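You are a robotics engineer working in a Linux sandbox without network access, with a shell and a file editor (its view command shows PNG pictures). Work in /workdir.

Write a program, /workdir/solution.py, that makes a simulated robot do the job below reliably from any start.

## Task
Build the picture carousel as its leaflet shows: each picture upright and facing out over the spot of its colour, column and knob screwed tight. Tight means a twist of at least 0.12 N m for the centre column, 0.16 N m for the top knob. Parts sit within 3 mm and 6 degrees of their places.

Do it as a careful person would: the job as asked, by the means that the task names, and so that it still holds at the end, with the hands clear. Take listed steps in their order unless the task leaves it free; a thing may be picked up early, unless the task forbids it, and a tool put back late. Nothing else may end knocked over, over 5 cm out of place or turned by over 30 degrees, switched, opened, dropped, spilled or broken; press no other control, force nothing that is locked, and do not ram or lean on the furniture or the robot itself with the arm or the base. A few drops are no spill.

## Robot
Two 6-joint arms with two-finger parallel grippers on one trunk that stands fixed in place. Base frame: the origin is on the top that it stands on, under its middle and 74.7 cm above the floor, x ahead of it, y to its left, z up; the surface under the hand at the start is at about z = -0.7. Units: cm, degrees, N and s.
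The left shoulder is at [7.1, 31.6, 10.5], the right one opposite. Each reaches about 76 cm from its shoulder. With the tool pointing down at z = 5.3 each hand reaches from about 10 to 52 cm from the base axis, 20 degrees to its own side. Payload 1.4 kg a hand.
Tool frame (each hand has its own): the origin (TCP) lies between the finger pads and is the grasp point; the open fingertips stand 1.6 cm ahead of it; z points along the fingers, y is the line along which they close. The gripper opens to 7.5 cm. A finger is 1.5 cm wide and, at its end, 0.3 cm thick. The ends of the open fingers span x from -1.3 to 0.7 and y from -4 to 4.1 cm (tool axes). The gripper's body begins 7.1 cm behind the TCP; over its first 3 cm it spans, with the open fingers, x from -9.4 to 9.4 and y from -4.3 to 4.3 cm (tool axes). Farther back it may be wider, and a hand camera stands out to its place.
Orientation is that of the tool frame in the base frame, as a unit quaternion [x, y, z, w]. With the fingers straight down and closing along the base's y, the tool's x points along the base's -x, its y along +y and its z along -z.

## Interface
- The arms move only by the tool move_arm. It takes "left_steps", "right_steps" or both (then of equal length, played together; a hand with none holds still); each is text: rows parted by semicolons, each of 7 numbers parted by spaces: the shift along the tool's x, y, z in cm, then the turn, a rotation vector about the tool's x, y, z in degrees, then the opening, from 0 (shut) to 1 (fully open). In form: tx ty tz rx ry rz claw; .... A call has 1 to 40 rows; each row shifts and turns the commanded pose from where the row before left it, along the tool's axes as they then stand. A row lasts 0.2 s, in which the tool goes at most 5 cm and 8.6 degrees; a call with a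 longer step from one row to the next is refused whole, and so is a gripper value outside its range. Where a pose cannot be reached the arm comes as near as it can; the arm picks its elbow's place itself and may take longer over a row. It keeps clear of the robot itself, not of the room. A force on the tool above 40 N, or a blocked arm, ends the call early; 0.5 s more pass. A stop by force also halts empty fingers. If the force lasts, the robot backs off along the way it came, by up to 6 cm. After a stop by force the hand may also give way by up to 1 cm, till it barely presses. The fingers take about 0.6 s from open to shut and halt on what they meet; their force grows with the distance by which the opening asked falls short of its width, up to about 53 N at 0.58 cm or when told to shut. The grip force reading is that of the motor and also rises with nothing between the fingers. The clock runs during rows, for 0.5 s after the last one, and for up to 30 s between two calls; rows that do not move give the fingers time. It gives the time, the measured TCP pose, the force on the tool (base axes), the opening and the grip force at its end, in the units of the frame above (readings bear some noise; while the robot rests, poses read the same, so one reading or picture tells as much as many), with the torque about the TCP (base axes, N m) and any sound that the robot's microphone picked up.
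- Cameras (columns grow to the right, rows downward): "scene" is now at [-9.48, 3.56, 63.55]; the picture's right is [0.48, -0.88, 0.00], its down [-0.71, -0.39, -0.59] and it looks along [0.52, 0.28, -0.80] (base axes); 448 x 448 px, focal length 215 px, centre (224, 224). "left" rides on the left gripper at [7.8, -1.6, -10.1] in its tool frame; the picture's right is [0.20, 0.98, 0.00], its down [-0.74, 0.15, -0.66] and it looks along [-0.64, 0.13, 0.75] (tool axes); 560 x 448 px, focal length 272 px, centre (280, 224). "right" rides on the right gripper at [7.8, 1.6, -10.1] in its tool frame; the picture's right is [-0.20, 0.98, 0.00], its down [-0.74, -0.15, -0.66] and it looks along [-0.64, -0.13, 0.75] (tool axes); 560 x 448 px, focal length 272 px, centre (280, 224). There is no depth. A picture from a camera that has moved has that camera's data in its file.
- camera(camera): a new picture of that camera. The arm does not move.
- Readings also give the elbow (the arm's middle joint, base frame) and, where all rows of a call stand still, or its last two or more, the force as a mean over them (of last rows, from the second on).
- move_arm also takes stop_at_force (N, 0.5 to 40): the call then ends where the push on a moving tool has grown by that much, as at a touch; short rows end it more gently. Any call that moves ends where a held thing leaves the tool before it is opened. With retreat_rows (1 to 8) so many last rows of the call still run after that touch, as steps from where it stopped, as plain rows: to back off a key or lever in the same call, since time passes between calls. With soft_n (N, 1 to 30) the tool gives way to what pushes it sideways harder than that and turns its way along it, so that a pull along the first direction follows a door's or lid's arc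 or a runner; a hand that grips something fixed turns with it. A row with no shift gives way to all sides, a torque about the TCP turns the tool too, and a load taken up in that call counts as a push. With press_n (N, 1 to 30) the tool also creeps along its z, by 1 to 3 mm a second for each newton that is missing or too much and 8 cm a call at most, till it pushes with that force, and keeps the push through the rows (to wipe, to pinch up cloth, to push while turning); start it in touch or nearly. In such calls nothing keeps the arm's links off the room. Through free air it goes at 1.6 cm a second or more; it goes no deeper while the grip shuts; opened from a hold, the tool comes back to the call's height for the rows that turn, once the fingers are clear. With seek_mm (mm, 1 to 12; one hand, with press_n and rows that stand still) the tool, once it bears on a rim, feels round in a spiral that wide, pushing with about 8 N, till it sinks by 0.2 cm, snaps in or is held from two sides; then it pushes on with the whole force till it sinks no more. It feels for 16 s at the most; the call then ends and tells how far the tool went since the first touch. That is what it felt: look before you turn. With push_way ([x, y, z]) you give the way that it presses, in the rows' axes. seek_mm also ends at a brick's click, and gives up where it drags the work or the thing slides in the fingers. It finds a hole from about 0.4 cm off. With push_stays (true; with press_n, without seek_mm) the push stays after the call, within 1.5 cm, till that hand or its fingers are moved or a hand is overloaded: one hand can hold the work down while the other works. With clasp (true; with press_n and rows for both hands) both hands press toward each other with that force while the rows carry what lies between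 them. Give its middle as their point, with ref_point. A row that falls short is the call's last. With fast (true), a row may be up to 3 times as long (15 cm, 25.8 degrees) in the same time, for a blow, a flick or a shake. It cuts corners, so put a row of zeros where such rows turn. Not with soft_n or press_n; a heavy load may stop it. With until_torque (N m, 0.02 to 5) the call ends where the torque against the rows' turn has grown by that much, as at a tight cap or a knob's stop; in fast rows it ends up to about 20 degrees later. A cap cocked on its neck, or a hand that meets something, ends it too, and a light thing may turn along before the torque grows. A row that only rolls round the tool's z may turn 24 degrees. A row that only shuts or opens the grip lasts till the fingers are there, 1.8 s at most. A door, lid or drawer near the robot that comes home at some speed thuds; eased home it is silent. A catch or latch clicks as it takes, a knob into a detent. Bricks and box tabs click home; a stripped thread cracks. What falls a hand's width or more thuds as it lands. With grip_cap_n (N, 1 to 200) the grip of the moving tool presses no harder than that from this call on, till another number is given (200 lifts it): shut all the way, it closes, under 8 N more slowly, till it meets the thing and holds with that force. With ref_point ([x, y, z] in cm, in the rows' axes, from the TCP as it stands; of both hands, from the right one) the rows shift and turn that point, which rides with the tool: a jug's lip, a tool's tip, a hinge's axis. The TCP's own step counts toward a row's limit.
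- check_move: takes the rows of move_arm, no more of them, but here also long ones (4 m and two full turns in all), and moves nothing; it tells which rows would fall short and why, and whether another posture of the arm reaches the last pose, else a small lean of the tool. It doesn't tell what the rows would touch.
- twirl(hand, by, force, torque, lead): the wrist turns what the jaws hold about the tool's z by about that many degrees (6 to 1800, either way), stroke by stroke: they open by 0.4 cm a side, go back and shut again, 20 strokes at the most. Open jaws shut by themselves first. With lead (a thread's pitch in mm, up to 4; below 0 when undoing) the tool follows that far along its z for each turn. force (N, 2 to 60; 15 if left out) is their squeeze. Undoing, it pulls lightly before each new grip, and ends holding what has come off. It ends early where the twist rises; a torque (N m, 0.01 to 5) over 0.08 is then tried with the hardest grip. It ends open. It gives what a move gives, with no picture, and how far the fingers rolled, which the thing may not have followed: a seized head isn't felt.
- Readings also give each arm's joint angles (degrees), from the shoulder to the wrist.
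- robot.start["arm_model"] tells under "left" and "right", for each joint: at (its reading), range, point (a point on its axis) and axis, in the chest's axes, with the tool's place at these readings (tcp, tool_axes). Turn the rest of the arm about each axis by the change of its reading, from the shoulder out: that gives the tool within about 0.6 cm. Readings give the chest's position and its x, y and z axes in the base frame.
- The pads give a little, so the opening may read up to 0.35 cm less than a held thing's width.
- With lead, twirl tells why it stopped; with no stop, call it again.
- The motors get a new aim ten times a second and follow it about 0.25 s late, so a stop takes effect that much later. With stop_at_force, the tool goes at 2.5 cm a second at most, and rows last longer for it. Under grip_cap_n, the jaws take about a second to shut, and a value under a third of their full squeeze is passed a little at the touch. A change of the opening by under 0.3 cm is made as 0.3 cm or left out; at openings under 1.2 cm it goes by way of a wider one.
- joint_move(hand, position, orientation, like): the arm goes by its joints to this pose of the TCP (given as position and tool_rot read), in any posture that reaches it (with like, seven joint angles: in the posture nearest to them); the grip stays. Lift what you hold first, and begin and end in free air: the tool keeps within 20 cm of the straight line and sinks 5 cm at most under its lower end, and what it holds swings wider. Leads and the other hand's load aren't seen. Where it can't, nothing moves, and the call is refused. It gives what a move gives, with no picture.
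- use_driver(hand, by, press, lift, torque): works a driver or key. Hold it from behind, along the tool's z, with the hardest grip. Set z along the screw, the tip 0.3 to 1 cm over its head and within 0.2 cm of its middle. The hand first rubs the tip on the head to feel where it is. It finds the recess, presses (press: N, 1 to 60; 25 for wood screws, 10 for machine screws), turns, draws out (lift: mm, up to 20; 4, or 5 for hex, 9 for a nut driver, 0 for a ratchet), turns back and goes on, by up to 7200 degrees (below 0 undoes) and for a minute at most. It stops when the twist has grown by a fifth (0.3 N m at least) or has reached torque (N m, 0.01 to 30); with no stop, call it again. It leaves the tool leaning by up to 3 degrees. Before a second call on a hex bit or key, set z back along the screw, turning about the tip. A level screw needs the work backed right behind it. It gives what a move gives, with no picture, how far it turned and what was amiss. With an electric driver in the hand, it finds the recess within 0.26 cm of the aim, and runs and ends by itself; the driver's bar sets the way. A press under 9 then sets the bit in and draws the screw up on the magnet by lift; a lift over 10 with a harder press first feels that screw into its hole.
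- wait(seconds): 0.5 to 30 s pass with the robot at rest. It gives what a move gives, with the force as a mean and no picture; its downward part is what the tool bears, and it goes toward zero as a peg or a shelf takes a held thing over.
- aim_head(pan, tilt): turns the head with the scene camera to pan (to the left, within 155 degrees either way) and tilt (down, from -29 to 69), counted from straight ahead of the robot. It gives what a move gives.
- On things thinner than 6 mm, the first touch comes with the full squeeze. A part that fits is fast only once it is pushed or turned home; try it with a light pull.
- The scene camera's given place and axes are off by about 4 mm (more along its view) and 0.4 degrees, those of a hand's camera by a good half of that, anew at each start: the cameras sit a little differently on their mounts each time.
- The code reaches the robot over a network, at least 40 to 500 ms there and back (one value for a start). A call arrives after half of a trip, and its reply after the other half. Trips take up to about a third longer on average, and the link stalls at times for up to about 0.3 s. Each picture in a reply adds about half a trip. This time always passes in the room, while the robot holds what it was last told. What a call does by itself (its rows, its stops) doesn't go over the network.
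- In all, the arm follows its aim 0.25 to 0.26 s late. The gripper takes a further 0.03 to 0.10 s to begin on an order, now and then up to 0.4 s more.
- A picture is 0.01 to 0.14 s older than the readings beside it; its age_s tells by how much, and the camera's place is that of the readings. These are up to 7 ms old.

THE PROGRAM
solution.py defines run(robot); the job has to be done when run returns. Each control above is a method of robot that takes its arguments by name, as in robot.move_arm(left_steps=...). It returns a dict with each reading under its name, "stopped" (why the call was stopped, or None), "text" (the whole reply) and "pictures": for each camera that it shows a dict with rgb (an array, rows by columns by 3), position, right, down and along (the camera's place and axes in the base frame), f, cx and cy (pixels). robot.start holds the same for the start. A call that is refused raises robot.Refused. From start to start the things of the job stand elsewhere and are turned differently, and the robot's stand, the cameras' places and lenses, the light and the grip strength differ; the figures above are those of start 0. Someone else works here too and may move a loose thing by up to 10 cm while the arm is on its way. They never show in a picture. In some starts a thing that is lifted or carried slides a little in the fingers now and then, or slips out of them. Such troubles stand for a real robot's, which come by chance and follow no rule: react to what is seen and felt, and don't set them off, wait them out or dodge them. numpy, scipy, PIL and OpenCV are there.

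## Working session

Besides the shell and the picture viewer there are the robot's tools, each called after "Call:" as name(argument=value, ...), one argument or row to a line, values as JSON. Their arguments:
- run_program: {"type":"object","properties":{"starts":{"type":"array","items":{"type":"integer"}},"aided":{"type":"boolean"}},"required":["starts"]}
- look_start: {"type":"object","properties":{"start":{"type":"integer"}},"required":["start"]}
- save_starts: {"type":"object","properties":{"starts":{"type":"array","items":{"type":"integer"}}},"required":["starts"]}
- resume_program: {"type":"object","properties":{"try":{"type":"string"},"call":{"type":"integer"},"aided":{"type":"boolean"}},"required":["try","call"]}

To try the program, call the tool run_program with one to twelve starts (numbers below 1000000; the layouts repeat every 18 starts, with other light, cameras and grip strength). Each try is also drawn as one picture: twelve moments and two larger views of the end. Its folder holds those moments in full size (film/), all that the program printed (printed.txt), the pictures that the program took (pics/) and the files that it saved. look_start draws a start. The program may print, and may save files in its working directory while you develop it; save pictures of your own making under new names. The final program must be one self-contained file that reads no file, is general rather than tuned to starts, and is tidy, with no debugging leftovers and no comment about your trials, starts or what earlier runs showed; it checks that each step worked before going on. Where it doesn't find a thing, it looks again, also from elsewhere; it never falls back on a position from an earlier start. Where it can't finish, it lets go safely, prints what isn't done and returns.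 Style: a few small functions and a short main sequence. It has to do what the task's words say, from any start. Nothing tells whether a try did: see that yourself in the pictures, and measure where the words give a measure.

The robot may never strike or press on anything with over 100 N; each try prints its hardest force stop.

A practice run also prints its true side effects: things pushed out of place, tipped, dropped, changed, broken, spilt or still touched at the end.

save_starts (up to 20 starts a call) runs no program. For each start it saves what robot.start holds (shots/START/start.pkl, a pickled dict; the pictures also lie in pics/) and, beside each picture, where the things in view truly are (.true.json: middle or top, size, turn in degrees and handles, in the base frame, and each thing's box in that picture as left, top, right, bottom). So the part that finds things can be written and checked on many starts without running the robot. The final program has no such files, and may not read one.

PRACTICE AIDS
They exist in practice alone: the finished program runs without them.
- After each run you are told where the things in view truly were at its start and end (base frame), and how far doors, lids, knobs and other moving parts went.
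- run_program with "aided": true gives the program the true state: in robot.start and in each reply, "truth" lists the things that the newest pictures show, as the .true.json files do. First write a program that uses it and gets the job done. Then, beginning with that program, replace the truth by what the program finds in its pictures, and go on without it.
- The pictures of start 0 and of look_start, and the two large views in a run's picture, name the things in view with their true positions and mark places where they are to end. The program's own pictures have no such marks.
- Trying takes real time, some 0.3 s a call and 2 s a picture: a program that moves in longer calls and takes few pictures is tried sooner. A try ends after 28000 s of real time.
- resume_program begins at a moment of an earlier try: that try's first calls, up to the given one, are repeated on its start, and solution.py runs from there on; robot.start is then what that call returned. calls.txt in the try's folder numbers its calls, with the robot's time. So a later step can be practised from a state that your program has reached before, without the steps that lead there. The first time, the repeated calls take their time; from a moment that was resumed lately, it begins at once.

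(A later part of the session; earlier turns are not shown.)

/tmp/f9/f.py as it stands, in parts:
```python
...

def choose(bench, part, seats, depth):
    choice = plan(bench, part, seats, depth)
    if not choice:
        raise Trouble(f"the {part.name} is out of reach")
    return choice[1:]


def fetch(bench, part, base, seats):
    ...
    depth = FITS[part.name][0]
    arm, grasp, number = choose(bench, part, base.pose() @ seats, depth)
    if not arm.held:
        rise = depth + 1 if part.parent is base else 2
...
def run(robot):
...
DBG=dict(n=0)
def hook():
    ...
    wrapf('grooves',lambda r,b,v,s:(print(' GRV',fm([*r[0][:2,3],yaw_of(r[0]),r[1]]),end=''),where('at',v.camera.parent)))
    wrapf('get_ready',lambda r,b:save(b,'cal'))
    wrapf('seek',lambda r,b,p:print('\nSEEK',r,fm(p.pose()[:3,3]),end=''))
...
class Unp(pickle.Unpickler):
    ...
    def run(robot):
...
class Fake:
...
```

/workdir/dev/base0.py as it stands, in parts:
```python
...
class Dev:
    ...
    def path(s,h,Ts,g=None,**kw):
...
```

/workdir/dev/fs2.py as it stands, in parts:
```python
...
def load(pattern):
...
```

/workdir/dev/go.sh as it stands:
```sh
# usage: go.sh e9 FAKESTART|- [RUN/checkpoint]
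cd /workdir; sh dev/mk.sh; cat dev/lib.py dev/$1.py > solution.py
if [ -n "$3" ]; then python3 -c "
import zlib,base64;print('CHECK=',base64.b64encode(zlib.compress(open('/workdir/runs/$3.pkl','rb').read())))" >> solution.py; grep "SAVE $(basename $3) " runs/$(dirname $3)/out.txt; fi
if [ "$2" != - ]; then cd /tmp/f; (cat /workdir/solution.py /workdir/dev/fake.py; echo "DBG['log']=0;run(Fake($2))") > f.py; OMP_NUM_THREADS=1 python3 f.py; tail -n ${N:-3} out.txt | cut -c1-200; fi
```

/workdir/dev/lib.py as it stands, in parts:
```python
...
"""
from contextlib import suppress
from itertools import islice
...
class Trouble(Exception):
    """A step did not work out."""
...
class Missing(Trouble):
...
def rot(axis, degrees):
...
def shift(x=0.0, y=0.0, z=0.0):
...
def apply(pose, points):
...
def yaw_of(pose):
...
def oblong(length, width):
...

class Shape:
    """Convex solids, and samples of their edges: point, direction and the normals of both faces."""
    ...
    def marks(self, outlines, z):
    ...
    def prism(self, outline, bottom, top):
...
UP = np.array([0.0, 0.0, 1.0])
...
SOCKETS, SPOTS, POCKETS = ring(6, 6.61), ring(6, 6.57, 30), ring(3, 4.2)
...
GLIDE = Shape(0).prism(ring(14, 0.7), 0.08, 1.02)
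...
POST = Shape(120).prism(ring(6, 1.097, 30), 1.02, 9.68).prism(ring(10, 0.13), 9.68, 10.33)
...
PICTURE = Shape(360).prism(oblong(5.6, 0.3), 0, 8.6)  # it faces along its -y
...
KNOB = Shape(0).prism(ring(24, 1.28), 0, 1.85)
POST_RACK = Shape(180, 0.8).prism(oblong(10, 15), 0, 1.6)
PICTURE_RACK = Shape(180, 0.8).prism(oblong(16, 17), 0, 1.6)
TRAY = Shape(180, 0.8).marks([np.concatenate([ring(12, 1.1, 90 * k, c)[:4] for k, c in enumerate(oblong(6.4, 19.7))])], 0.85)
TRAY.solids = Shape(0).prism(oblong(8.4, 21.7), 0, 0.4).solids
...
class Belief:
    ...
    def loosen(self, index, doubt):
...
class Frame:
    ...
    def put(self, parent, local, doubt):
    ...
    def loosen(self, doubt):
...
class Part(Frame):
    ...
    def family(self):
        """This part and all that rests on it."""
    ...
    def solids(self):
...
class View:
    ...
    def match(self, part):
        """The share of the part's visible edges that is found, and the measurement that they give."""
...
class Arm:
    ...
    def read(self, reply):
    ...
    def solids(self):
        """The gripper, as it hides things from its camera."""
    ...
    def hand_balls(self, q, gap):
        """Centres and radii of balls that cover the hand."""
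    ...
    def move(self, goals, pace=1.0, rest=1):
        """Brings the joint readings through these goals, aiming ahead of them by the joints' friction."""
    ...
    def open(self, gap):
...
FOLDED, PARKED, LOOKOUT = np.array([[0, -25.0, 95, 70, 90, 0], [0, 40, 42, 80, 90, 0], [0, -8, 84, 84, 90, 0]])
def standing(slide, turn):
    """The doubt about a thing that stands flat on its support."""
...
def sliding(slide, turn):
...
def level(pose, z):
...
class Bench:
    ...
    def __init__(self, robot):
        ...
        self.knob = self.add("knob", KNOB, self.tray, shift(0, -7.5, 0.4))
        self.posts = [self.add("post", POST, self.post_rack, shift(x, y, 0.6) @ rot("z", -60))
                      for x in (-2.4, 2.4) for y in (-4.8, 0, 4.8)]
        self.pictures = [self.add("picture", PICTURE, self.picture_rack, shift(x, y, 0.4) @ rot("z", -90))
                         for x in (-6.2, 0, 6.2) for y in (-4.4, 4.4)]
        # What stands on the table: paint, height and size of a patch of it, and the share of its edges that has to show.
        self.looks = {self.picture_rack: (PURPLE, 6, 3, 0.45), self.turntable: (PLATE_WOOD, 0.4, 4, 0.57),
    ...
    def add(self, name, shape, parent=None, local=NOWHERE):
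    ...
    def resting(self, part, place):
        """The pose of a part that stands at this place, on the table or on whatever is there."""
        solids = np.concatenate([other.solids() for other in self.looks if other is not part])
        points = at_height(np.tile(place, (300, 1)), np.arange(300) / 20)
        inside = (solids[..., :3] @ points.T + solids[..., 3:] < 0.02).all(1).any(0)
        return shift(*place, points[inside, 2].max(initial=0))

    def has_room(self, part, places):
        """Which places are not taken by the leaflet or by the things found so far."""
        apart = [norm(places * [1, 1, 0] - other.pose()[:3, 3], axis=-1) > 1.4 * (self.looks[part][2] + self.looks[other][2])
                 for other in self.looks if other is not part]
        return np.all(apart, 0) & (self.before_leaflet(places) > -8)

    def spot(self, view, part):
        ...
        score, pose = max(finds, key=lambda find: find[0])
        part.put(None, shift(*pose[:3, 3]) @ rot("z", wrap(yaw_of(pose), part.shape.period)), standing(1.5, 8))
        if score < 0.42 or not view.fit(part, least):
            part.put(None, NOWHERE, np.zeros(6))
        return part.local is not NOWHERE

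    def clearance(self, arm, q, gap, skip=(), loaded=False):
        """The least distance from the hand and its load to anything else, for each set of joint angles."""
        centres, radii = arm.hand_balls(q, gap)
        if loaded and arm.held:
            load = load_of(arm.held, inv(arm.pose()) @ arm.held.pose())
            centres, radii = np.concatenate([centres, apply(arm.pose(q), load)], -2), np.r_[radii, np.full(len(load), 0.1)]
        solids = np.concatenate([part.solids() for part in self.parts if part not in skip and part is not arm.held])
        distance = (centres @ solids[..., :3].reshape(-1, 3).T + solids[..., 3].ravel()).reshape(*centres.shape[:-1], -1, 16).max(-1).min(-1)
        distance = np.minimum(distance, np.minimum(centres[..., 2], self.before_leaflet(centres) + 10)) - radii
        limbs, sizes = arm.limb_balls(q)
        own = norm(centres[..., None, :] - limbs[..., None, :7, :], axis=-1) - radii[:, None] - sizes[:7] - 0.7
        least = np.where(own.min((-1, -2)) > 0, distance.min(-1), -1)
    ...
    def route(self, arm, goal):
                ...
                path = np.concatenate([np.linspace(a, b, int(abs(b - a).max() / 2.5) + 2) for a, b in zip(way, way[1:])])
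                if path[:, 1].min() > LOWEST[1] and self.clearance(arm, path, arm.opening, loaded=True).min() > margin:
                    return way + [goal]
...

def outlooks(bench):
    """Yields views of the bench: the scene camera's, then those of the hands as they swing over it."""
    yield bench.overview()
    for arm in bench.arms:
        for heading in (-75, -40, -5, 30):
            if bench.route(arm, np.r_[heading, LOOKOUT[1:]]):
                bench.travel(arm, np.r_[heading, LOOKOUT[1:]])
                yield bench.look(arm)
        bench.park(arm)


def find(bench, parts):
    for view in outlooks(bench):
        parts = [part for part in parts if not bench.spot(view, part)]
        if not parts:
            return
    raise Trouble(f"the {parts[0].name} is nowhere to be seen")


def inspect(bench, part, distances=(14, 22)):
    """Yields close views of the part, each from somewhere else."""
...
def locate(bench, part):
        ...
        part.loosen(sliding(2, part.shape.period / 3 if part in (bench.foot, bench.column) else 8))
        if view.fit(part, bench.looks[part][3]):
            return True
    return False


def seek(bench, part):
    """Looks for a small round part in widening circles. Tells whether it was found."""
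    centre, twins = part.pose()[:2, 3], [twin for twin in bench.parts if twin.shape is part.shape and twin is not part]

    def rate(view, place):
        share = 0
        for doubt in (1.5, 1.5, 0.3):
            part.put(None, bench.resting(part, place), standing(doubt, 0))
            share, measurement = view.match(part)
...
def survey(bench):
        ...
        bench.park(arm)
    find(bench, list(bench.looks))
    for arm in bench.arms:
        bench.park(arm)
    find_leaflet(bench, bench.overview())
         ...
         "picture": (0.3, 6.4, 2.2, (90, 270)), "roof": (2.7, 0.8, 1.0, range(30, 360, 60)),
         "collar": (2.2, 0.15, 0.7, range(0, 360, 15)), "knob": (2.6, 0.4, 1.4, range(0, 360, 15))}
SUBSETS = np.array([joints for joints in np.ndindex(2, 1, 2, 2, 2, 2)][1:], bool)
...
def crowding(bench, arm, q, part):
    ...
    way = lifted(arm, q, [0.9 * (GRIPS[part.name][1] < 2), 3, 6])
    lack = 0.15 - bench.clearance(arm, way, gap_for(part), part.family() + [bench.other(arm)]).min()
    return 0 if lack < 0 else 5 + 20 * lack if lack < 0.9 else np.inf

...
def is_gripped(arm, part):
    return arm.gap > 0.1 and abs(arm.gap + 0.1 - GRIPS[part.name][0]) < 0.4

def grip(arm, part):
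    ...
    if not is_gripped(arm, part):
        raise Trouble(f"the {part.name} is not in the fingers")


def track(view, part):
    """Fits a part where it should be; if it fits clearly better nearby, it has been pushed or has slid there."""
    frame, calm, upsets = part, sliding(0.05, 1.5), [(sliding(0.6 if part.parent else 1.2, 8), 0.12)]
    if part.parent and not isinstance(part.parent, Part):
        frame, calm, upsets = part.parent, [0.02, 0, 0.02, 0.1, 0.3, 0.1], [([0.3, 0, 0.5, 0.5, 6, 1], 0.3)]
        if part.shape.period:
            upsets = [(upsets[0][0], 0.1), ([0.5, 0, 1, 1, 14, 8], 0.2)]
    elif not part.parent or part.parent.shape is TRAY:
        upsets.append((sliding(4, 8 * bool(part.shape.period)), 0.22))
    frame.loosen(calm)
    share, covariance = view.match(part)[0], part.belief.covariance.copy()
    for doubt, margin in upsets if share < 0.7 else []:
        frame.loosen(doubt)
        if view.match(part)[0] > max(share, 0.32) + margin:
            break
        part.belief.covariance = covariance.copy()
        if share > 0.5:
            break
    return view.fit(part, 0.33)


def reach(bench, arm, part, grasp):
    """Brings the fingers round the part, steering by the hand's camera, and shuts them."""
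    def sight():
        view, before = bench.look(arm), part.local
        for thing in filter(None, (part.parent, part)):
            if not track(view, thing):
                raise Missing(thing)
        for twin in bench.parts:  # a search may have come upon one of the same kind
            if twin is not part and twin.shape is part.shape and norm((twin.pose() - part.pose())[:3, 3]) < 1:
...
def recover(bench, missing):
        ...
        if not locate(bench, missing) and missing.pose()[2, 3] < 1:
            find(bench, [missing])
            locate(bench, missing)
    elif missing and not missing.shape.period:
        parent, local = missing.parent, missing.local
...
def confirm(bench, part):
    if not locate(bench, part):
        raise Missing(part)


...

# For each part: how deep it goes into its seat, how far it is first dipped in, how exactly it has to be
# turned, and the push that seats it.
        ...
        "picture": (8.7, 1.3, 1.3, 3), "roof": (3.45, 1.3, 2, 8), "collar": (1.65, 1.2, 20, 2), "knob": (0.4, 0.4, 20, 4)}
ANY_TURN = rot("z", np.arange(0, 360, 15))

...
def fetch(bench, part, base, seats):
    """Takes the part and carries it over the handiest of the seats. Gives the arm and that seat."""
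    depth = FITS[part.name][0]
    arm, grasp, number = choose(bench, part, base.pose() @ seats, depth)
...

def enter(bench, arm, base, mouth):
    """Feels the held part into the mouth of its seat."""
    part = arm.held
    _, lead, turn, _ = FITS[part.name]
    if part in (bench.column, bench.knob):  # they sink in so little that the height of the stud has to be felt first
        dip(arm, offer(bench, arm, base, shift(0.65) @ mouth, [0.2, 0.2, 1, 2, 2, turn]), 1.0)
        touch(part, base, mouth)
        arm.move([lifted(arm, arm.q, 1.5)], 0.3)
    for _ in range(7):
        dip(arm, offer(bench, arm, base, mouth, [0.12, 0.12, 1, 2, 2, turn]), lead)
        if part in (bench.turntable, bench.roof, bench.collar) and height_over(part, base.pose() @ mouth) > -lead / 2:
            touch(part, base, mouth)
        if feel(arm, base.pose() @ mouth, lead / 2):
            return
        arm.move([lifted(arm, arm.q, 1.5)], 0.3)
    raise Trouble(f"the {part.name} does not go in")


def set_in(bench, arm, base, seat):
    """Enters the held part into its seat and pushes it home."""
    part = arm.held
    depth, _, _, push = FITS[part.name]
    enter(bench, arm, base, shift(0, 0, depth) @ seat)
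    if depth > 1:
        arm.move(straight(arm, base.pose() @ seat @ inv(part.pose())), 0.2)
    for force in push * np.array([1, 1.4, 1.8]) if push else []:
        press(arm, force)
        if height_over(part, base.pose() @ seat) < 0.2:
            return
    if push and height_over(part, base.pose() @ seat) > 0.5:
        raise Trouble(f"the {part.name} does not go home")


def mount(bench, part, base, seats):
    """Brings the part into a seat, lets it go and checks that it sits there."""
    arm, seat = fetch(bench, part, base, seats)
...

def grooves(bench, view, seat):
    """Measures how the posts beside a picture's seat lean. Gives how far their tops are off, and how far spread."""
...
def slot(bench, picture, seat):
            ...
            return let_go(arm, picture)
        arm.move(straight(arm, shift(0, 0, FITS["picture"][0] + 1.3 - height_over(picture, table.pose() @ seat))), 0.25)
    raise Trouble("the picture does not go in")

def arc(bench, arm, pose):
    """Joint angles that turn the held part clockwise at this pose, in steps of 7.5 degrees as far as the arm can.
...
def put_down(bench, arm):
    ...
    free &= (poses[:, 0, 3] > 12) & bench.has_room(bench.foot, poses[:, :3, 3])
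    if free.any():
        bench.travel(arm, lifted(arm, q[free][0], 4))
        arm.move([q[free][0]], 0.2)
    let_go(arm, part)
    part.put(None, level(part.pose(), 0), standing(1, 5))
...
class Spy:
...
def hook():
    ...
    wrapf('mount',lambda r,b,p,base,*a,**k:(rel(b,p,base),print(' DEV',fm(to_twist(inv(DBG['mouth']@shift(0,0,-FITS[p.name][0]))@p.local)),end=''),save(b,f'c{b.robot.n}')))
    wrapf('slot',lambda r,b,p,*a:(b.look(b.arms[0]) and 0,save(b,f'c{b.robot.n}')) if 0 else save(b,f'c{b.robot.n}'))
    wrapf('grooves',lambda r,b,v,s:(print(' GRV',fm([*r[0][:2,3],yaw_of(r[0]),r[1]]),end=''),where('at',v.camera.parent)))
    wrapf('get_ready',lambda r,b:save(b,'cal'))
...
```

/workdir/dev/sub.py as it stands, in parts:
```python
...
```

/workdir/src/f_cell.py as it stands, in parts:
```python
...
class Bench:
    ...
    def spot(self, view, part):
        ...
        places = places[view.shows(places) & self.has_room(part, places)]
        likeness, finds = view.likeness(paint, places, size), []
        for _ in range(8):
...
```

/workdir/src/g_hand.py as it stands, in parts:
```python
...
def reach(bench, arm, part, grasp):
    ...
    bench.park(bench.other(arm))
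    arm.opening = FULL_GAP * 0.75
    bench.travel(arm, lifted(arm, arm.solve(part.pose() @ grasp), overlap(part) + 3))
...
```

```bash
cd /workdir/dev; python3 - <<'E'
from sub import sub
sub('src/c_parts.py',
'''POST_RACK = Shape(180, 0.8).prism(oblong(10, 15), 0, 1.6)
PICTURE_RACK = Shape(180, 0.8).prism(oblong(16, 17), 0, 1.6)
''','''HOLES, SLOTS = [(x, y) for x in (-2.4, 2.4) for y in (-4.8, 0, 4.8)], [(x, y) for x in (-6.2, 0, 6.2) for y in (-4.4, 4.4)]
POST_RACK = Shape(180, 0.75).prism(oblong(10, 15), 0, 1.6).marks([oblong(1.53, 1.53) + hole for hole in HOLES], 1.6)
PICTURE_RACK = Shape(180, 0.8).prism(oblong(16, 17), 0, 1.6).marks([oblong(0.4, 5.8) + slot for slot in SLOTS], 1.6)
''')
sub('src/b_shape.py','''class Shape:''','''def distance_to(solids, points):
    """About how far each point lies outside the nearest of the solids."""
    heights = points @ solids[..., :3].reshape(-1, 3).T + solids[..., 3].ravel()
    return heights.reshape(*points.shape[:-1], -1, 16).max(-1).min(-1)


class Shape:''')
sub('src/f_cell.py',
'''        self.posts = [self.add("post", POST, self.post_rack, shift(x, y, 0.6) @ rot("z", -60))
                      for x in (-2.4, 2.4) for y in (-4.8, 0, 4.8)]
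        self.pictures = [self.add("picture", PICTURE, self.picture_rack, shift(x, y, 0.4) @ rot("z", -90))
                         for x in (-6.2, 0, 6.2) for y in (-4.4, 4.4)]
''','''        self.posts = [self.add("post", POST, self.post_rack, shift(*hole, 0.6) @ rot("z", -60)) for hole in HOLES]
        self.pictures = [self.add("picture", PICTURE, self.picture_rack, shift(*slot, 0.4) @ rot("z", -90)) for slot in SLOTS]
''',
'''        inside = (solids[..., :3] @ points.T + solids[..., 3:] < 0.02).all(1).any(0)
        return shift(*place, points[inside, 2].max(initial=0))
''','''        return shift(*place, points[distance_to(solids, points) < 0.02, 2].max(initial=0))
''',
'''        apart = [norm(places * [1, 1, 0] - other.pose()[:3, 3], axis=-1) > 1.4 * (self.looks[part][2] + self.looks[other][2])
                 for other in self.looks if other is not part]
        return np.all(apart, 0) & (self.before_leaflet(places) > -8)
''','''        solids = np.concatenate([other.solids() for other in self.looks if other is not part])
        return (distance_to(solids, places * [1, 1, 0]) > self.looks[part][2]) & (self.before_leaflet(places) > -8)
''',
'''standing(1.5, 8))
        if score < 0.42 or not view.fit(part, least):
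''','''standing(1.5, 8))
        if score < 0.42 or not view.fit(part, least) or not self.has_room(part, part.local[:3, 3]):
''',
'''    def clearance(self, arm, q, gap, skip=(), loaded=False):
        """The least distance from the hand and its load to anything else, for each set of joint angles."""
        centres, radii = arm.hand_balls(q, gap)
        if loaded and arm.held:
''','''    def clearance(self, arm, q, gap, skip=(), loaded=False, shyness=0.7):
        """The least distance from the hand and its load to anything else, for each set of joint angles."""
        centres, radii = arm.hand_balls(q, gap)
        if loaded and arm.held:
''',
'''        distance = (centres @ solids[..., :3].reshape(-1, 3).T + solids[..., 3].ravel()).reshape(*centres.shape[:-1], -1, 16).max(-1).min(-1)
        distance = np.minimum(distance, np.minimum(centres[..., 2], self.before_leaflet(centres) + 10)) - radii
''','''        distance = np.min([distance_to(solids, centres), centres[..., 2], self.before_leaflet(centres) + 10], 0) - radii
''',
'- sizes[:7] - 0.7','- sizes[:7] - shyness',
'arm.opening, loaded=True).min() > margin','arm.opening, loaded=True, shyness=-0.8).min() > margin',
'''def find(bench, parts):
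    for view in outlooks(bench):
        parts = [part for part in parts if not bench.spot(view, part)]
        if not parts:
            return
    raise Trouble(f"the {parts[0].name} is nowhere to be seen")


''','',
'''        if view.fit(part, bench.looks[part][3]):
            return True
    return False
''','''        if view.fit(part, bench.looks[part][3]):
            return part is not bench.column or bench.has_room(part, part.pose()[:3, 3])
    return False


def find(bench, part):
    """Looks for a large part from everywhere. If that is in vain, the part is left where it was believed to be."""
    pose = part.pose()
    for view in chain(outlooks(bench), inspect(bench, bench.post_rack, (28,))):
        if bench.spot(view, part) and locate(bench, part):
            return
    part.put(None, pose, standing(1, 5))
''',
'''    find(bench, list(bench.looks))
    for arm in bench.arms:
''','''    unseen = list(bench.looks)
    for view in chain(outlooks(bench), inspect(bench, bench.post_rack, (28,))):
        if not (unseen := [part for part in unseen if not bench.spot(view, part)]):
            break
    else:
        raise Trouble(f"the {unseen[0].name} is nowhere to be seen")
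    for arm in bench.arms:
''')
sub('src/f_cell.py','chain(outlooks(bench), inspect(bench, bench.post_rack, (28,)))','outlooks(bench)',
'''    """Yields views of the bench: the scene camera's, then those of the hands as they swing over it."""
    yield bench.overview()
    for arm in bench.arms:
        for heading in (-75, -40, -5, 30):
            if bench.route(arm, np.r_[heading, LOOKOUT[1:]]):
                bench.travel(arm, np.r_[heading, LOOKOUT[1:]])
                yield bench.look(arm)
        bench.park(arm)
''','''    """Yields views of the bench: the scene camera's, those of the hands as they swing over it, and some behind the posts."""
    yield bench.overview()
    for arm in bench.arms:
        for heading in (-75, -40, -5, 30):
            bench.park(bench.other(arm))
            if bench.route(arm, np.r_[heading, LOOKOUT[1:]]):
                bench.travel(arm, np.r_[heading, LOOKOUT[1:]])
                yield bench.look(arm)
    yield from inspect(bench, bench.post_rack, (22,))
''')
sub('src/g_hand.py',
'"collar": (2.2,','"collar": (2.1,',
'''    lack = 0.15 - bench.clearance(arm, way, gap_for(part), part.family() + [bench.other(arm)]).min()
''','''    lack = 0.15 - min(bench.clearance(arm, way, gap, part.family() + [bench.other(arm)]).min() for gap in (gap_for(part), 0))
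''',
'return arm.gap > 0.1 and abs(arm.gap + 0.1 - GRIPS[part.name][0]) < 0.4','return arm.gap > 0.1 and abs(arm.gap - GRIPS[part.name][0]) < 0.3',
)
s=open('/workdir/src/g_hand.py').read()
a=s.index('def track(');b=s.index('def reach(')
s=s[:a]+'''def track(view, part):
    """Fits a part where it should be; if it fits clearly better nearby, it has been pushed or has slid there."""
    if part.parent and not isinstance(part.parent, Part):
        frame, margin = part.parent, 0.3 if part.shape is GLIDE else 0.04 if part.shape.period else 0.1
        upsets = [([0.02, 0, 0.02, 0.1, 0.3, 0.1], 0, 1), ([0.3, 0, 0.6, 0.5, 6, 1], margin, 1), ([0.5, 0, 1, 1, 14, 8], margin + 0.08, 0.6)]
    else:
        frame, loose = part, not part.parent or part.parent.shape is TRAY
        upsets = [(sliding(0.05, 1.5), 0, 1), (sliding(0.6 if part.parent else 1.2, 8), 0.12, 0.7),
                  (sliding(4, 8 * bool(part.shape.period)), 0.22, 0.5 * loose)]
    best, likeliest, covariance = 0.32, upsets[0][0], part.belief.covariance.copy()
    for doubt, margin, enough in upsets:
        frame.loosen(doubt)
        if best < enough and (score := view.match(part)[0] - margin) > best:
            best, likeliest = score, doubt
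        part.belief.covariance = covariance.copy()
    frame.loosen(likeliest)
    return view.fit(part, 0.33)


'''+s[b:]
open('/workdir/src/g_hand.py','w').write(s)
sub('src/g_hand.py','''        for thing in filter(None, (part.parent, part)):
            if not track(view, thing):
                raise Missing(thing)
''','''        if part.parent and not track(view, part.parent) and view.match(part)[0] < 0.6:
            raise Missing(part.parent)
        if not track(view, part):
            raise Missing(part)
''',
'''        raise Trouble(f"the {part.name} is not in the fingers")
''','''        raise Missing(part)
''')
s=open('/workdir/src/h_job.py').read()
a=s.index('def grooves(');b=s.index('def arc(')
s=s[:a]+'''def post_tops(bench, view, seat, lean):
    """Measures how the loose posts beside a picture's seat lean. Gives the places of their tops, seen from the seat."""
    tops = []
    for post in sorted(bench.posts, key=lambda post: norm((post.local - seat)[:3, 3]))[:2]:
        upright = level(post.local, 0.75)
        post.put(bench.turntable, upright, [0, 0, 0, lean, lean, 0.3])
        view.fit(post, 0.33)
        tops.append(tuple(apply(inv(seat) @ post.local, 9.7 * UP)[0, :2]))
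        post.put(bench.turntable, upright, np.zeros(6))
    return np.array(sorted(tops))


def slide_down(bench, arm, seat):
    """Slides the held picture down its grooves. Tells whether it has come all the way."""
    def lean_of_mouth(view):
        one, other = post_tops(bench, view, seat, 2.5)[:, 1]
        return shift(0, (one + other) / 2) @ rot("z", np.degrees((other - one) / SOCKETS[0, 0]))

    table, picture, fit = bench.turntable, arm.held, FITS["picture"]
    mouth = shift(0, 0, fit.depth) @ seat
    dip(arm, offer(bench, arm, table, mouth, [0.17, 0.08, 1, 2, 2, fit.turn], lean_of_mouth), fit.lead)
    if height_over(picture, table.pose() @ mouth) > fit.rim:
        return False
    arm.move(straight(arm, table.pose() @ shift(0, 0, 4) @ seat @ inv(picture.pose())), 0.2)
    track(bench.look(arm), table)
    arm.move(straight(arm, table.pose() @ seat @ inv(picture.pose())), 0.2)
    press(arm, fit.push)
    return height_over(picture, table.pose() @ seat) < 0.6


def slot(bench, picture, seat):
    """Brings the picture into its seat between two posts. An edge that has missed its groove spreads them."""
    table = bench.turntable
    arm, _ = fetch(bench, picture, table, seat[None])
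    for _ in range(6):
        if slide_down(bench, arm, seat):
            break
        arm.move(straight(arm, shift(0, 0, FITS["picture"].depth + 1.3 - height_over(picture, table.pose() @ seat))), 0.25)
        arm.grip.loosen(NUDGED)
    else:
        raise Trouble("the picture does not go in")
    picture.put(table, seat, standing(0.03, 0.5))
    let_go(arm, picture)
    track(view := bench.look(arm), table)
    if np.ptp(post_tops(bench, view, seat, 4)[:, 0]) > SOCKETS[0, 0] + 0.7:
        picture.loosen([0.1, 0.3, 0.6, 2, 2, 4])
        raise Trouble("the picture is wedged")


'''+s[b:]
a=s.index('# For each part: how deep');b=s.index('ANY_TURN =')
s=s[:a]+'''# For each part: how deep it goes into its seat, how far it is first dipped in, the height above which it
# is taken to rest on the rim, how exactly it has to be turned, and the push that seats it.
Fit = namedtuple("Fit", "depth lead rim turn push")
FITS = {"glide": Fit(0.8, 0.3, -0.05, 20, 0), "turntable": Fit(0.65, 0.65, -0.32, 20, 6), "column": Fit(0.4, 0.4, 0.15, 20, 4),
        "post": Fit(1.0, 1.0, -0.1, 2, 8), "picture": Fit(8.7, 1.3, -0.75, 1.3, 3), "roof": Fit(3.45, 1.3, -0.65, 2, 8),
        "collar": Fit(1.65, 1.2, -0.6, 20, 2), "knob": Fit(0.4, 0.4, 0.15, 20, 4)}
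NUDGED = [0.08, 0, 0.12, 0, 1, 0]
'''+s[b:]
a=s.index('def enter(');b=s.index('def mount(')
s=s[:a]+'''def enter(bench, arm, base, mouth):
    """Feels the held part into the mouth of its seat."""
    part, fit = arm.held, FITS[arm.held.name]
    if part in (bench.column, bench.knob):  # they sink in so little that the height of the stud has to be felt first
        dip(arm, offer(bench, arm, base, shift(0.65) @ mouth, [0.2, 0.2, 1, 2, 2, fit.turn]), 1.0)
        if height_over(part, base.pose() @ mouth) < -0.85:
            raise Missing(base)
        touch(part, base, mouth)
        arm.move([lifted(arm, arm.q, 1.5)], 0.3)
    for _ in range(7):
        dip(arm, offer(bench, arm, base, mouth, [0.12, 0.12, 1, 2, 2, fit.turn]), fit.lead)
        if height_over(part, base.pose() @ mouth) > fit.rim:
            touch(part, base, mouth)
        if feel(arm, base.pose() @ mouth, fit.lead / 2):
            return
        arm.move([lifted(arm, arm.q, 1.5)], 0.3)
        arm.grip.loosen(NUDGED)
    raise Trouble(f"the {part.name} does not go in")


def set_in(bench, arm, base, seat):
    """Enters the held part into its seat and pushes it home."""
    part, fit = arm.held, FITS[arm.held.name]
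    enter(bench, arm, base, shift(0, 0, fit.depth) @ seat)
    if fit.depth > 1:
        arm.move(straight(arm, base.pose() @ seat @ inv(part.pose())), 0.2)
    for force in fit.push * np.array([1, 1.4, 1.8]) if fit.push else []:
        press(arm, force)
        if height_over(part, base.pose() @ seat) < 0.2:
            return
    if fit.push and height_over(part, base.pose() @ seat) > 0.5:
        raise Trouble(f"the {part.name} does not go home")


'''+s[b:]
s=s.replace('FITS[part.name][0]','FITS[part.name].depth').replace('FITS["picture"][0]','FITS["picture"].depth')
open('/workdir/src/h_job.py','w').write(s)
sub('src/h_job.py','''            find(bench, [missing])
            locate(bench, missing)
''','''            find(bench, missing)
''','''    if free.any():
        bench.travel(arm, lifted(arm, q[free][0], 4))
        arm.move([q[free][0]], 0.2)
''','''    for goal in q[free]:
        if bench.route(arm, lifted(arm, goal, 4)):
            bench.travel(arm, lifted(arm, goal, 4))
            arm.move([goal], 0.2)
            break
''')
sub('src/a_math.py','from contextlib','from collections import namedtuple\nfrom contextlib')
sub('dev/dbg0.py',"wrapf('grooves',lambda r,b,v,s:(print(' GRV',fm([*r[0][:2,3],yaw_of(r[0]),r[1]]),end=''),where('at',v.camera.parent)))","wrapf('post_tops',lambda r,b,v,s,l:print(' GRV' if l<3 else ' SPREAD',fm((r-[[-3.305,0],[3.305,0]]).ravel()),end=''))",
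"wrapf('slot',lambda r,b,p,*a:(b.look(b.arms[0]) and 0,save(b,f'c{b.robot.n}')) if 0 else save(b,f'c{b.robot.n}'))","wrapf('slot',lambda r,b,p,*a:(rel(b,p,b.turntable),print(' DEV',end=''),save(b,f'c{b.robot.n}')))")
E
sh mk.sh; tail -12 ../runs/033_start119/out.txt | cut -c1-200; tail -5 ../runs/033_start119/calls.txt
cat > sv3.py <<'E'
from lib import *
import json,glob
from tr import start
for d in sorted(glob.glob('/workdir/runs/03[023]*')+glob.glob('/workdir/runs/025_start9'))[int(sys.argv[1])::2]:
    s=int(d.split('start')[1]);f=sorted(glob.glob(d+'/pics/*scene.png'));f=[x for x in f if 3<int(x[-13:-10])<14]
    if not f:continue
    f=f[0];p=dict(json.load(open(f[:-3]+'json')),rgb=cv2.imread(f)[...,::-1].copy())
    class R:
        start=dict(start(0),pictures=dict(scene=p))
        def camera(s,camera):return dict(pictures=dict(scene=p))
    b=Bench(R());t0=time.time()
    for a in b.arms:a.q=np.r_[-125,PARKED[1:]]
    v=b.overview();o=[(x.name[:4],b.spot(v,x),round(float(v.match(x)[0]),2),x.pose()[:2,3].round().astype(int).tolist()) for x in b.looks];print(s%18,s,[x for x in o if not x[1] or x[0] in('colu','post')],round(time.time()-t0))
E
(OMP_NUM_THREADS=1 python3 sv3.py 0 & OMP_NUM_THREADS=1 python3 sv3.py 1; wait) | sort -n
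```

```text
   hover (-.05 -.06 1.12) (-0 -2 -0) F 1 dip (.02 .03 -1.62) (0 4 0) F -2 (.02 .03 -1.62)
  #156 turntable 0.53 , picture 0.58  ERR (.06 .02 -.18) z 5.75 tilt 1 0, post 0.50 (.1 -.1 .3 .3 .5 -.1), post 0.72  GRV (-.01 -.03 .11 .11) at (.04 -.03 -4.89) (-0 1 -0) F 2
  #157 turntable 0.52 , picture 0.00 NO Trying again, since the picture has slipped.

  #158 picture rack 0.63 , turntable 0.53 (.3 -.2 .3 .0 -.0 .4), roof 0.59 (.4 .4 -.5 .0 -.0 .5), post rack 0.68 (-.3 -.3 .4 .0 -.0 -.1), tray 0.77 
  #159 turntable 0.55 , picture 0.75  ERR (.03 -.08 -.20) z 13.25 tilt 7 0
  #160 turntable 0.54 , picture 0.75  ERR (.03 -.08 -.21) z 13.25 tilt 7 0, post 0.56 (.1 -.1 .3 .2 .4 -.0), post 0.59  GRV (-.02 -.02 .04 .06) at (-.55 -.10 2.61) (-0 -6 0) F 1 m1.5 m1.9 m1.2 m0.4
  #161 turntable 0.54 , picture 0.77  ERR (.08 .01 -.22) z 11.35 tilt 3 0, post 0.58 (.1 -.1 .3 .5 .5 -.1), post 0.65  GRV (-.01 -.01 .19 .18) at (-.13 -.11 .67) (-0 -1 -0) F 1 m1.5 m0.6
  #162 turntable 0.53 , picture 0.76  ERR (.10 -.01 -.21) z 11.35 tilt 3 0, post 0.52 (.1 -.1 .2 .4 .4 .0), post 0.66  GRV (-.02 -.00 -.03 .13) at (-.13 -.03 .68) (-0 -1 -0) F 0 m0.5
   hover (-.13 -.03 .68) (-0 -1 -0) F 0 dip (.01 -.04 -1.24) (0 3 -0) F -1 (.01 -.04 -1.24)
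  #163 turntable 0.52 , picture 0.54  ERR (.07 .01 -.25) z 5.85 tilt 1 0, post 0.51 (.1 -.1 .3 .4 .5 .0), post 0.72  GRV (-.00 -.02 .08 .16) at (.05 -.03 -4.86) (0 1 -0) F 2
  #164 turntable 0.53 , picture 0.00 NO Giving up, since the picture has slipped. Not done: pictures, roof, collar, knob.
589 1014.5 s camera
590 1018.2 s move_arm
591 1021.1 s move_arm
592 1024.6 s move_arm
593 1026.1 s move_arm
0 108 [('post', True, 0.63, [48, 33]), ('colu', True, 0.71, [50, 43])] 6
1 1 [('post', True, 0.61, [49, 27]), ('colu', True, 0.64, [52, 40])] 6
1 1 [('post', True, 0.61, [49, 27]), ('colu', True, 0.65, [52, 40])] 6
1 109 [('post', True, 0.57, [50, 27]), ('colu', True, 0.63, [53, 40])] 7
2 110 [('post', True, 0.72, [41, 36]), ('colu', True, 0.65, [40, 48])] 8
2 2 [('post', True, 0.69, [41, 36]), ('colu', True, 0.69, [39, 48])] 6
3 111 [('post', True, 0.58, [46, 31]), ('colu', True, 0.66, [48, 40])] 6
3 3 [('post', True, 0.55, [46, 31]), ('colu', True, 0.6, [49, 41])] 5
4 112 [('roof', False, 0.48, [0, 0]), ('post', True, 0.66, [47, 51]), ('colu', False, 0.05, [0, 0])] 6
4 4 [('post', True, 0.66, [47, 51]), ('colu', False, 0.07, [0, 0])] 6
4 4 [('post', True, 0.67, [47, 51]), ('colu', False, 0.07, [0, 0])] 7
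5 5 [('post', True, 0.54, [42, 23]), ('colu', True, 0.62, [43, 36])] 5
6 114 [('post', True, 0.61, [47, 27]), ('colu', True, 0.63, [58, 34])] 8
6 6 [('post', True, 0.55, [48, 27]), ('colu', False, 0.8, [0, 0])] 5
7 7 [('post', True, 0.54, [46, 16]), ('colu', True, 0.7, [56, 26])] 5
7 7 [('post', True, 0.54, [46, 16]), ('colu', True, 0.7, [56, 26])] 5
8 116 [('post', True, 0.64, [43, 30]), ('colu', True, 0.65, [41, 45])] 7
9 9 [('post', True, 0.64, [71, 36]), ('foot', False, 0.19, [0, 0]), ('colu', True, 0.67, [70, 52])] 5
10 10 [('post', True, 0.55, [47, 17]), ('colu', True, 0.66, [53, 27])] 6
11 119 [('post', True, 0.7, [45, 58]), ('colu', True, 0.56, [49, 72])] 6
12 48 [('turn', False, 0.26, [0, 0]), ('post', True, 0.7, [41, 60]), ('colu', True, 0.63, [35, 73])] 5
12 48 [('turn', False, 0.26, [0, 0]), ('post', True, 0.7, [41, 60]), ('colu', True, 0.66, [35, 73])] 5
13 121 [('post', True, 0.59, [49, 26]), ('colu', True, 0.64, [47, 38])] 6
14 14 [('post', True, 0.47, [45, 1]), ('colu', True, 0.62, [44, 18])] 6
16 124 [('post', True, 0.5, [43, 18]), ('colu', True, 0.61, [51, 30])] 6
17 125 [('post', True, 0.52, [46, 16]), ('colu', True, 0.64, [36, 32])] 7
```

```bash
cd /workdir; python3 - <<'E'
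import sys;sys.path.insert(0,'dev')
from sub import sub
sub('src/f_cell.py','''        likeness, finds = view''','''        if not len(places):
            return False
        likeness, finds = view''')
E
cat dev/fk.sh dev/fake.py | cut -c1-220; sh dev/go.sh e13 -; time sh dev/fk.sh 3 4
```

```text
# fk.sh START : kinematic dry run of solution.py
mkdir -p /tmp/f$1; cd /tmp/f$1; rm -f *; (cat /workdir/solution.py /workdir/dev/fake.py; echo "DBG['log']=0;run(Fake($1))") > f.py; OMP_NUM_THREADS=1 python3 f.py
echo "$1: $(grep -E 'TAKE|TURN|Try|Error|Trouble' out.txt | sed -E 's/ t=[0-9.]+ call=[0-9]+//; s/ \[.*//; s/TAKE (...)[a-z]* (.)[a-z]* pitch /\1.\2/' | cut -c1-120| tr '\n' ' ') arcs $(grep -oE ' s [0-9]+' out.txt | uni
# kinematic stand-in for the robot: perfect arm, every fit succeeds without change
sys.path.insert(0,"/workdir/dev")
from tr import start as _start
class Fake:
    class Refused(Exception):pass
    def __init__(s,n):
        s.start=_start(n);s.r=dict(s.start,text='');s.T={}
        for h in MOUNTS:
            s.T[h]=shift(*s.r[h+'_position']);s.T[h][:3,:3]=Rotation.from_quat(s.r[h+'_tool_rot']).as_matrix()
    def reply(s):
        for h,T in s.T.items():s.r[h+'_position']=T[:3,3];s.r[h+'_tool_rot']=Rotation.from_matrix(T[:3,:3]).as_quat()
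        return dict(s.r)
    def move_arm(s,**k):
        s.r['time']+=.7
        for h in MOUNTS:
            for row in filter(None,k.get(h+'_steps','').split(';')):
                v=np.array(row.split(),float);s.T[h]=s.T[h]@to_pose(v[:6]);s.r[h+'_finger_gap']=v[6]*7.5;s.r['time']+=.2
        return s.reply()
    def joint_move(s,**k):return s.reply()
    def camera(s,camera):
        p=dict(s.start['pictures'][camera])
        if camera in MOUNTS:
            C=s.T[camera]@to_pose(MOUNTS[camera]);p.update(position=C[:3,3],right=C[:3,0],down=C[:3,1],along=C[:3,2],rgb=p['rgb'])
        return {'pictures':{camera:p}}
STICTION[:]=0
_m=View.match
View.match=lambda s,p:_m(s,p) if s.camera.parent is None else (.9,(np.zeros(6),np.zeros((6,6)),p.jacobian(),np.eye(6)))
def grip(arm,part,*a,**k): arm.open(0)
STIFFNESS*=1000
def stroke(arm,way,f):
    arm.move(way);DBG['k']=DBG.get('k',0)+1;print(' s',len(way),end='');return .5*(DBG['k']%6==0)
def touch(*a):pass
def is_gripped(*a):return True
def height_over(*a):return -1
def grooves(*a):return np.eye(4),0
def tell_colours(b,p,x):next(inspect(b,p));return dict(zip(COLOURS,range(6) if p is b.turntable else [2,1,5,0,4,3]))
_rs=restore
def restore(r):
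    b,e=_rs(r)
    for a in b.arms:a.lag*=0
    return b,e
3: gli.l15 gli.r10 gli.r10 tur.l10 col.l5    hover (.02 .00 .87) (2 0 -1) F 0 dip (.01 -.11 -.63) (-2 -0 -1) F 0 (-.16 .52 -.63)Trying again, since the turntable    #61 turntable 0.90 Trying again, since there is no clear way for the left arm.    hover (.02 .00 .87) (2 0 -1) F 0 dip (.01 -.11 -.63) (-2 -0 -1) F 0 (-.16 .52 -.63)Trying again, since the turntable    #67 turntable 0.90 Trying again, since there is no clear way for the left arm.  arcs 
real	0m44.753s
user	0m42.550s
sys	0m2.082s
```

```bash
cd /workdir; python3 - <<'E'
import sys;sys.path.insert(0,'dev')
from sub import sub
sub('dev/fake.py','return -1\n','return -.8\n','def grooves(*a):return np.eye(4),0\n','')
sub('src/h_job.py','''    arm, grasp, number = choose(bench, part, base.pose() @ seats, depth)
''','''    arm, grasp, number = choose(bench, part, base.pose() @ seats, depth)
''','''def choose(bench, part, seats, depth):
    choice = plan(bench, part, seats, depth)
    if not choice:
        raise Trouble(f"the {part.name} is out of reach")
''','''def choose(bench, part, seats, depth):
    """Settles on arm, grasp and seat, and gets the other arm out of the way."""
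    choice = plan(bench, part, seats, depth)
    if not choice:
        raise Trouble(f"the {part.name} is out of reach")
    bench.park(bench.other(choice[1]))
''')
sub('src/g_hand.py','''    bench.park(bench.other(arm))
    arm.opening = FULL''','''    arm.opening = FULL''')
sub('dev/dbg0.py',"    wrapf('get_ready'","    wrapf('choose',lambda r,b,p,s,d:print(f'\\nCOST {plan(b,p,s,d)[0]:.1f}',end='') if DBG.get('log',1)==0 else 0)\n    wrapf('get_ready'")
E
cat > dev/fk.sh <<'E'
# fk.sh START : kinematic dry run of solution.py
mkdir -p /tmp/f$1; cd /tmp/f$1; rm -f *; (cat /workdir/solution.py /workdir/dev/fake.py; echo "DBG['log']=0;run(Fake($1))") > f.py; OMP_NUM_THREADS=1 python3 f.py
echo "$1: $(grep -oE 'TAKE.*pitch [-0-9]*|COST ([6-9]|[0-9][0-9])\.|Try.*|[A-Za-z]*Error.*|Giving.*' out.txt | sed -E 's/ t=[0-9.]+ call=[0-9]+//; s/TAKE (...)[a-z]* (.)[a-z]* pitch /\1.\2/' | cut -c1-80| tr '\n' ' ') arcs $(grep -oE ' s [0-9]+' out.txt | uniq | tr -d '\n')"
E
sh dev/go.sh e13 -; (for s in 3 0 2; do sh dev/fk.sh $s; done & for s in 1 7 10; do sh dev/fk.sh $s; done; wait)
```

```text
3: gli.l15 gli.r10 gli.r10 tur.l10 col.l5 pos.l10 pos.l10 pos.l10 pos.l10 pos.l10 pos.l10 col.l5 col.l5 pic.l18 col.l5 pic.l15 col.l5 pic.l15 col.l5 pic.l15 col.l5 pic.l25 col.l5 pic.l15 COST 15. roo.l20 COST 11. col.l35 kno.r20  arcs  s 16 s 31 s 8 s 13
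1: gli.l15 gli.r15 gli.r10 tur.l10 col.l10 pos.l15 pos.l10 pos.l10 pos.l15 pos.l10 pos.l15 col.l10 col.l10 pic.l22 col.l10 pic.l18 col.l10 pic.l18 col.l10 pic.l18 col.l10 pic.l32 col.l10 pic.l18 COST 15. roo.l20 COST 11. col.l30 kno.r30  arcs  s 16 s 31 s 6 s 7
7: gli.r10 gli.r10 gli.r5 tur.l10 col.l20 pos.l15 pos.l15 pos.l10 pos.l10 pos.l10 pos.l15 col.r10 col.l10 pic.r15 col.r10 pic.l18 col.l10 col.r10 pic.r15 col.r10 pic.r15 col.l10 pic.r15 col.r10 pic.l22 COST 14. roo.l15 COST 11. col.r30 kno.r15  arcs  s 13 s 25 s 9 s 19
0: gli.l10 gli.l10 gli.l10 tur.l10 col.l10 pos.l10 pos.l10 pos.l10 pos.l10 pos.l10 pos.l15 col.l10 col.l10 pic.l15 col.l5 col.l5 pic.r25 pic.l15 col.l5 pic.l15 col.l5 pic.l22 col.l5 pic.l15 COST 15. roo.l15 COST 11. col.l35 kno.l20  arcs  s 17 s 31 s 12 s 19
2: gli.l10 gli.l10 gli.l10 tur.l10 col.l10 pos.l10 pos.l10 pos.l10 pos.l10 pos.l10 pos.l10 col.l10 pic.l18 col.l10 pic.l18 col.l5 pic.l18 col.l5 pic.l18 col.l10 pic.l18 col.l5 pic.l18 COST 16. roo.l15 COST 11. col.l35 kno.l20  arcs  s 16 s 31 s 11 s 19
10: gli.r10 gli.r10 gli.r10 tur.l10 col.l15 pos.l15 pos.l15 pos.l10 pos.l10 pos.l10 pos.l15 col.l10 pic.r15 col.r10 col.l10 pic.r15 col.l10 pic.r15 col.r10 pic.r15 col.r10 pic.r15 col.l10 pic.r15 COST 14. roo.l15 COST 11. col.r30 kno.r15  arcs  s 15 s 25 s 10 s 19
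```

```bash
cd /workdir; python3 - <<'E'
import sys;sys.path.insert(0,'dev')
from sub import sub
sub('src/g_hand.py','''    lack = 0.15 - min(bench.clearance(arm, way, gap, part.family() + [bench.other(arm)]).min() for gap in (gap_for(part), 0))
''','''    gaps = gap_for(part), 0.7 * GRIPS[part.name][0]
    lack = 0.15 - min(bench.clearance(arm, way, gap, part.family() + [bench.other(arm)]).min() for gap in gaps)
''')
E
sh dev/go.sh e13 -; (for s in 3; do sh dev/fk.sh $s; done & for s in 5; do sh dev/fk.sh $s; done; wait)
```

```text
3: gli.l15 gli.r10 gli.r10 tur.l10 col.l5 pos.l10 pos.l10 pos.l10 pos.l10 pos.l10 pos.l10 col.l5 col.l5 pic.l18 col.l5 pic.l15 col.l5 pic.l15 col.l5 pic.l15 col.l5 pic.l25 col.l5 pic.l15 roo.l20 col.r20 kno.r20  arcs  s 16 s 31 s 8 s 13
5: gli.r10 gli.r10 gli.r10 tur.l5 col.l10 pos.l15 pos.l15 pos.l10 pos.l10 pos.l10 pos.l10 col.r10 col.r10 pic.r18 col.l10 pic.l18 col.l10 pic.l20 col.l10 pic.l25 col.r10 col.r10 pic.r18 col.l10 pic.r18 roo.l15 col.r15 kno.r15  arcs  s 17 s 31 s 9 s 13
```

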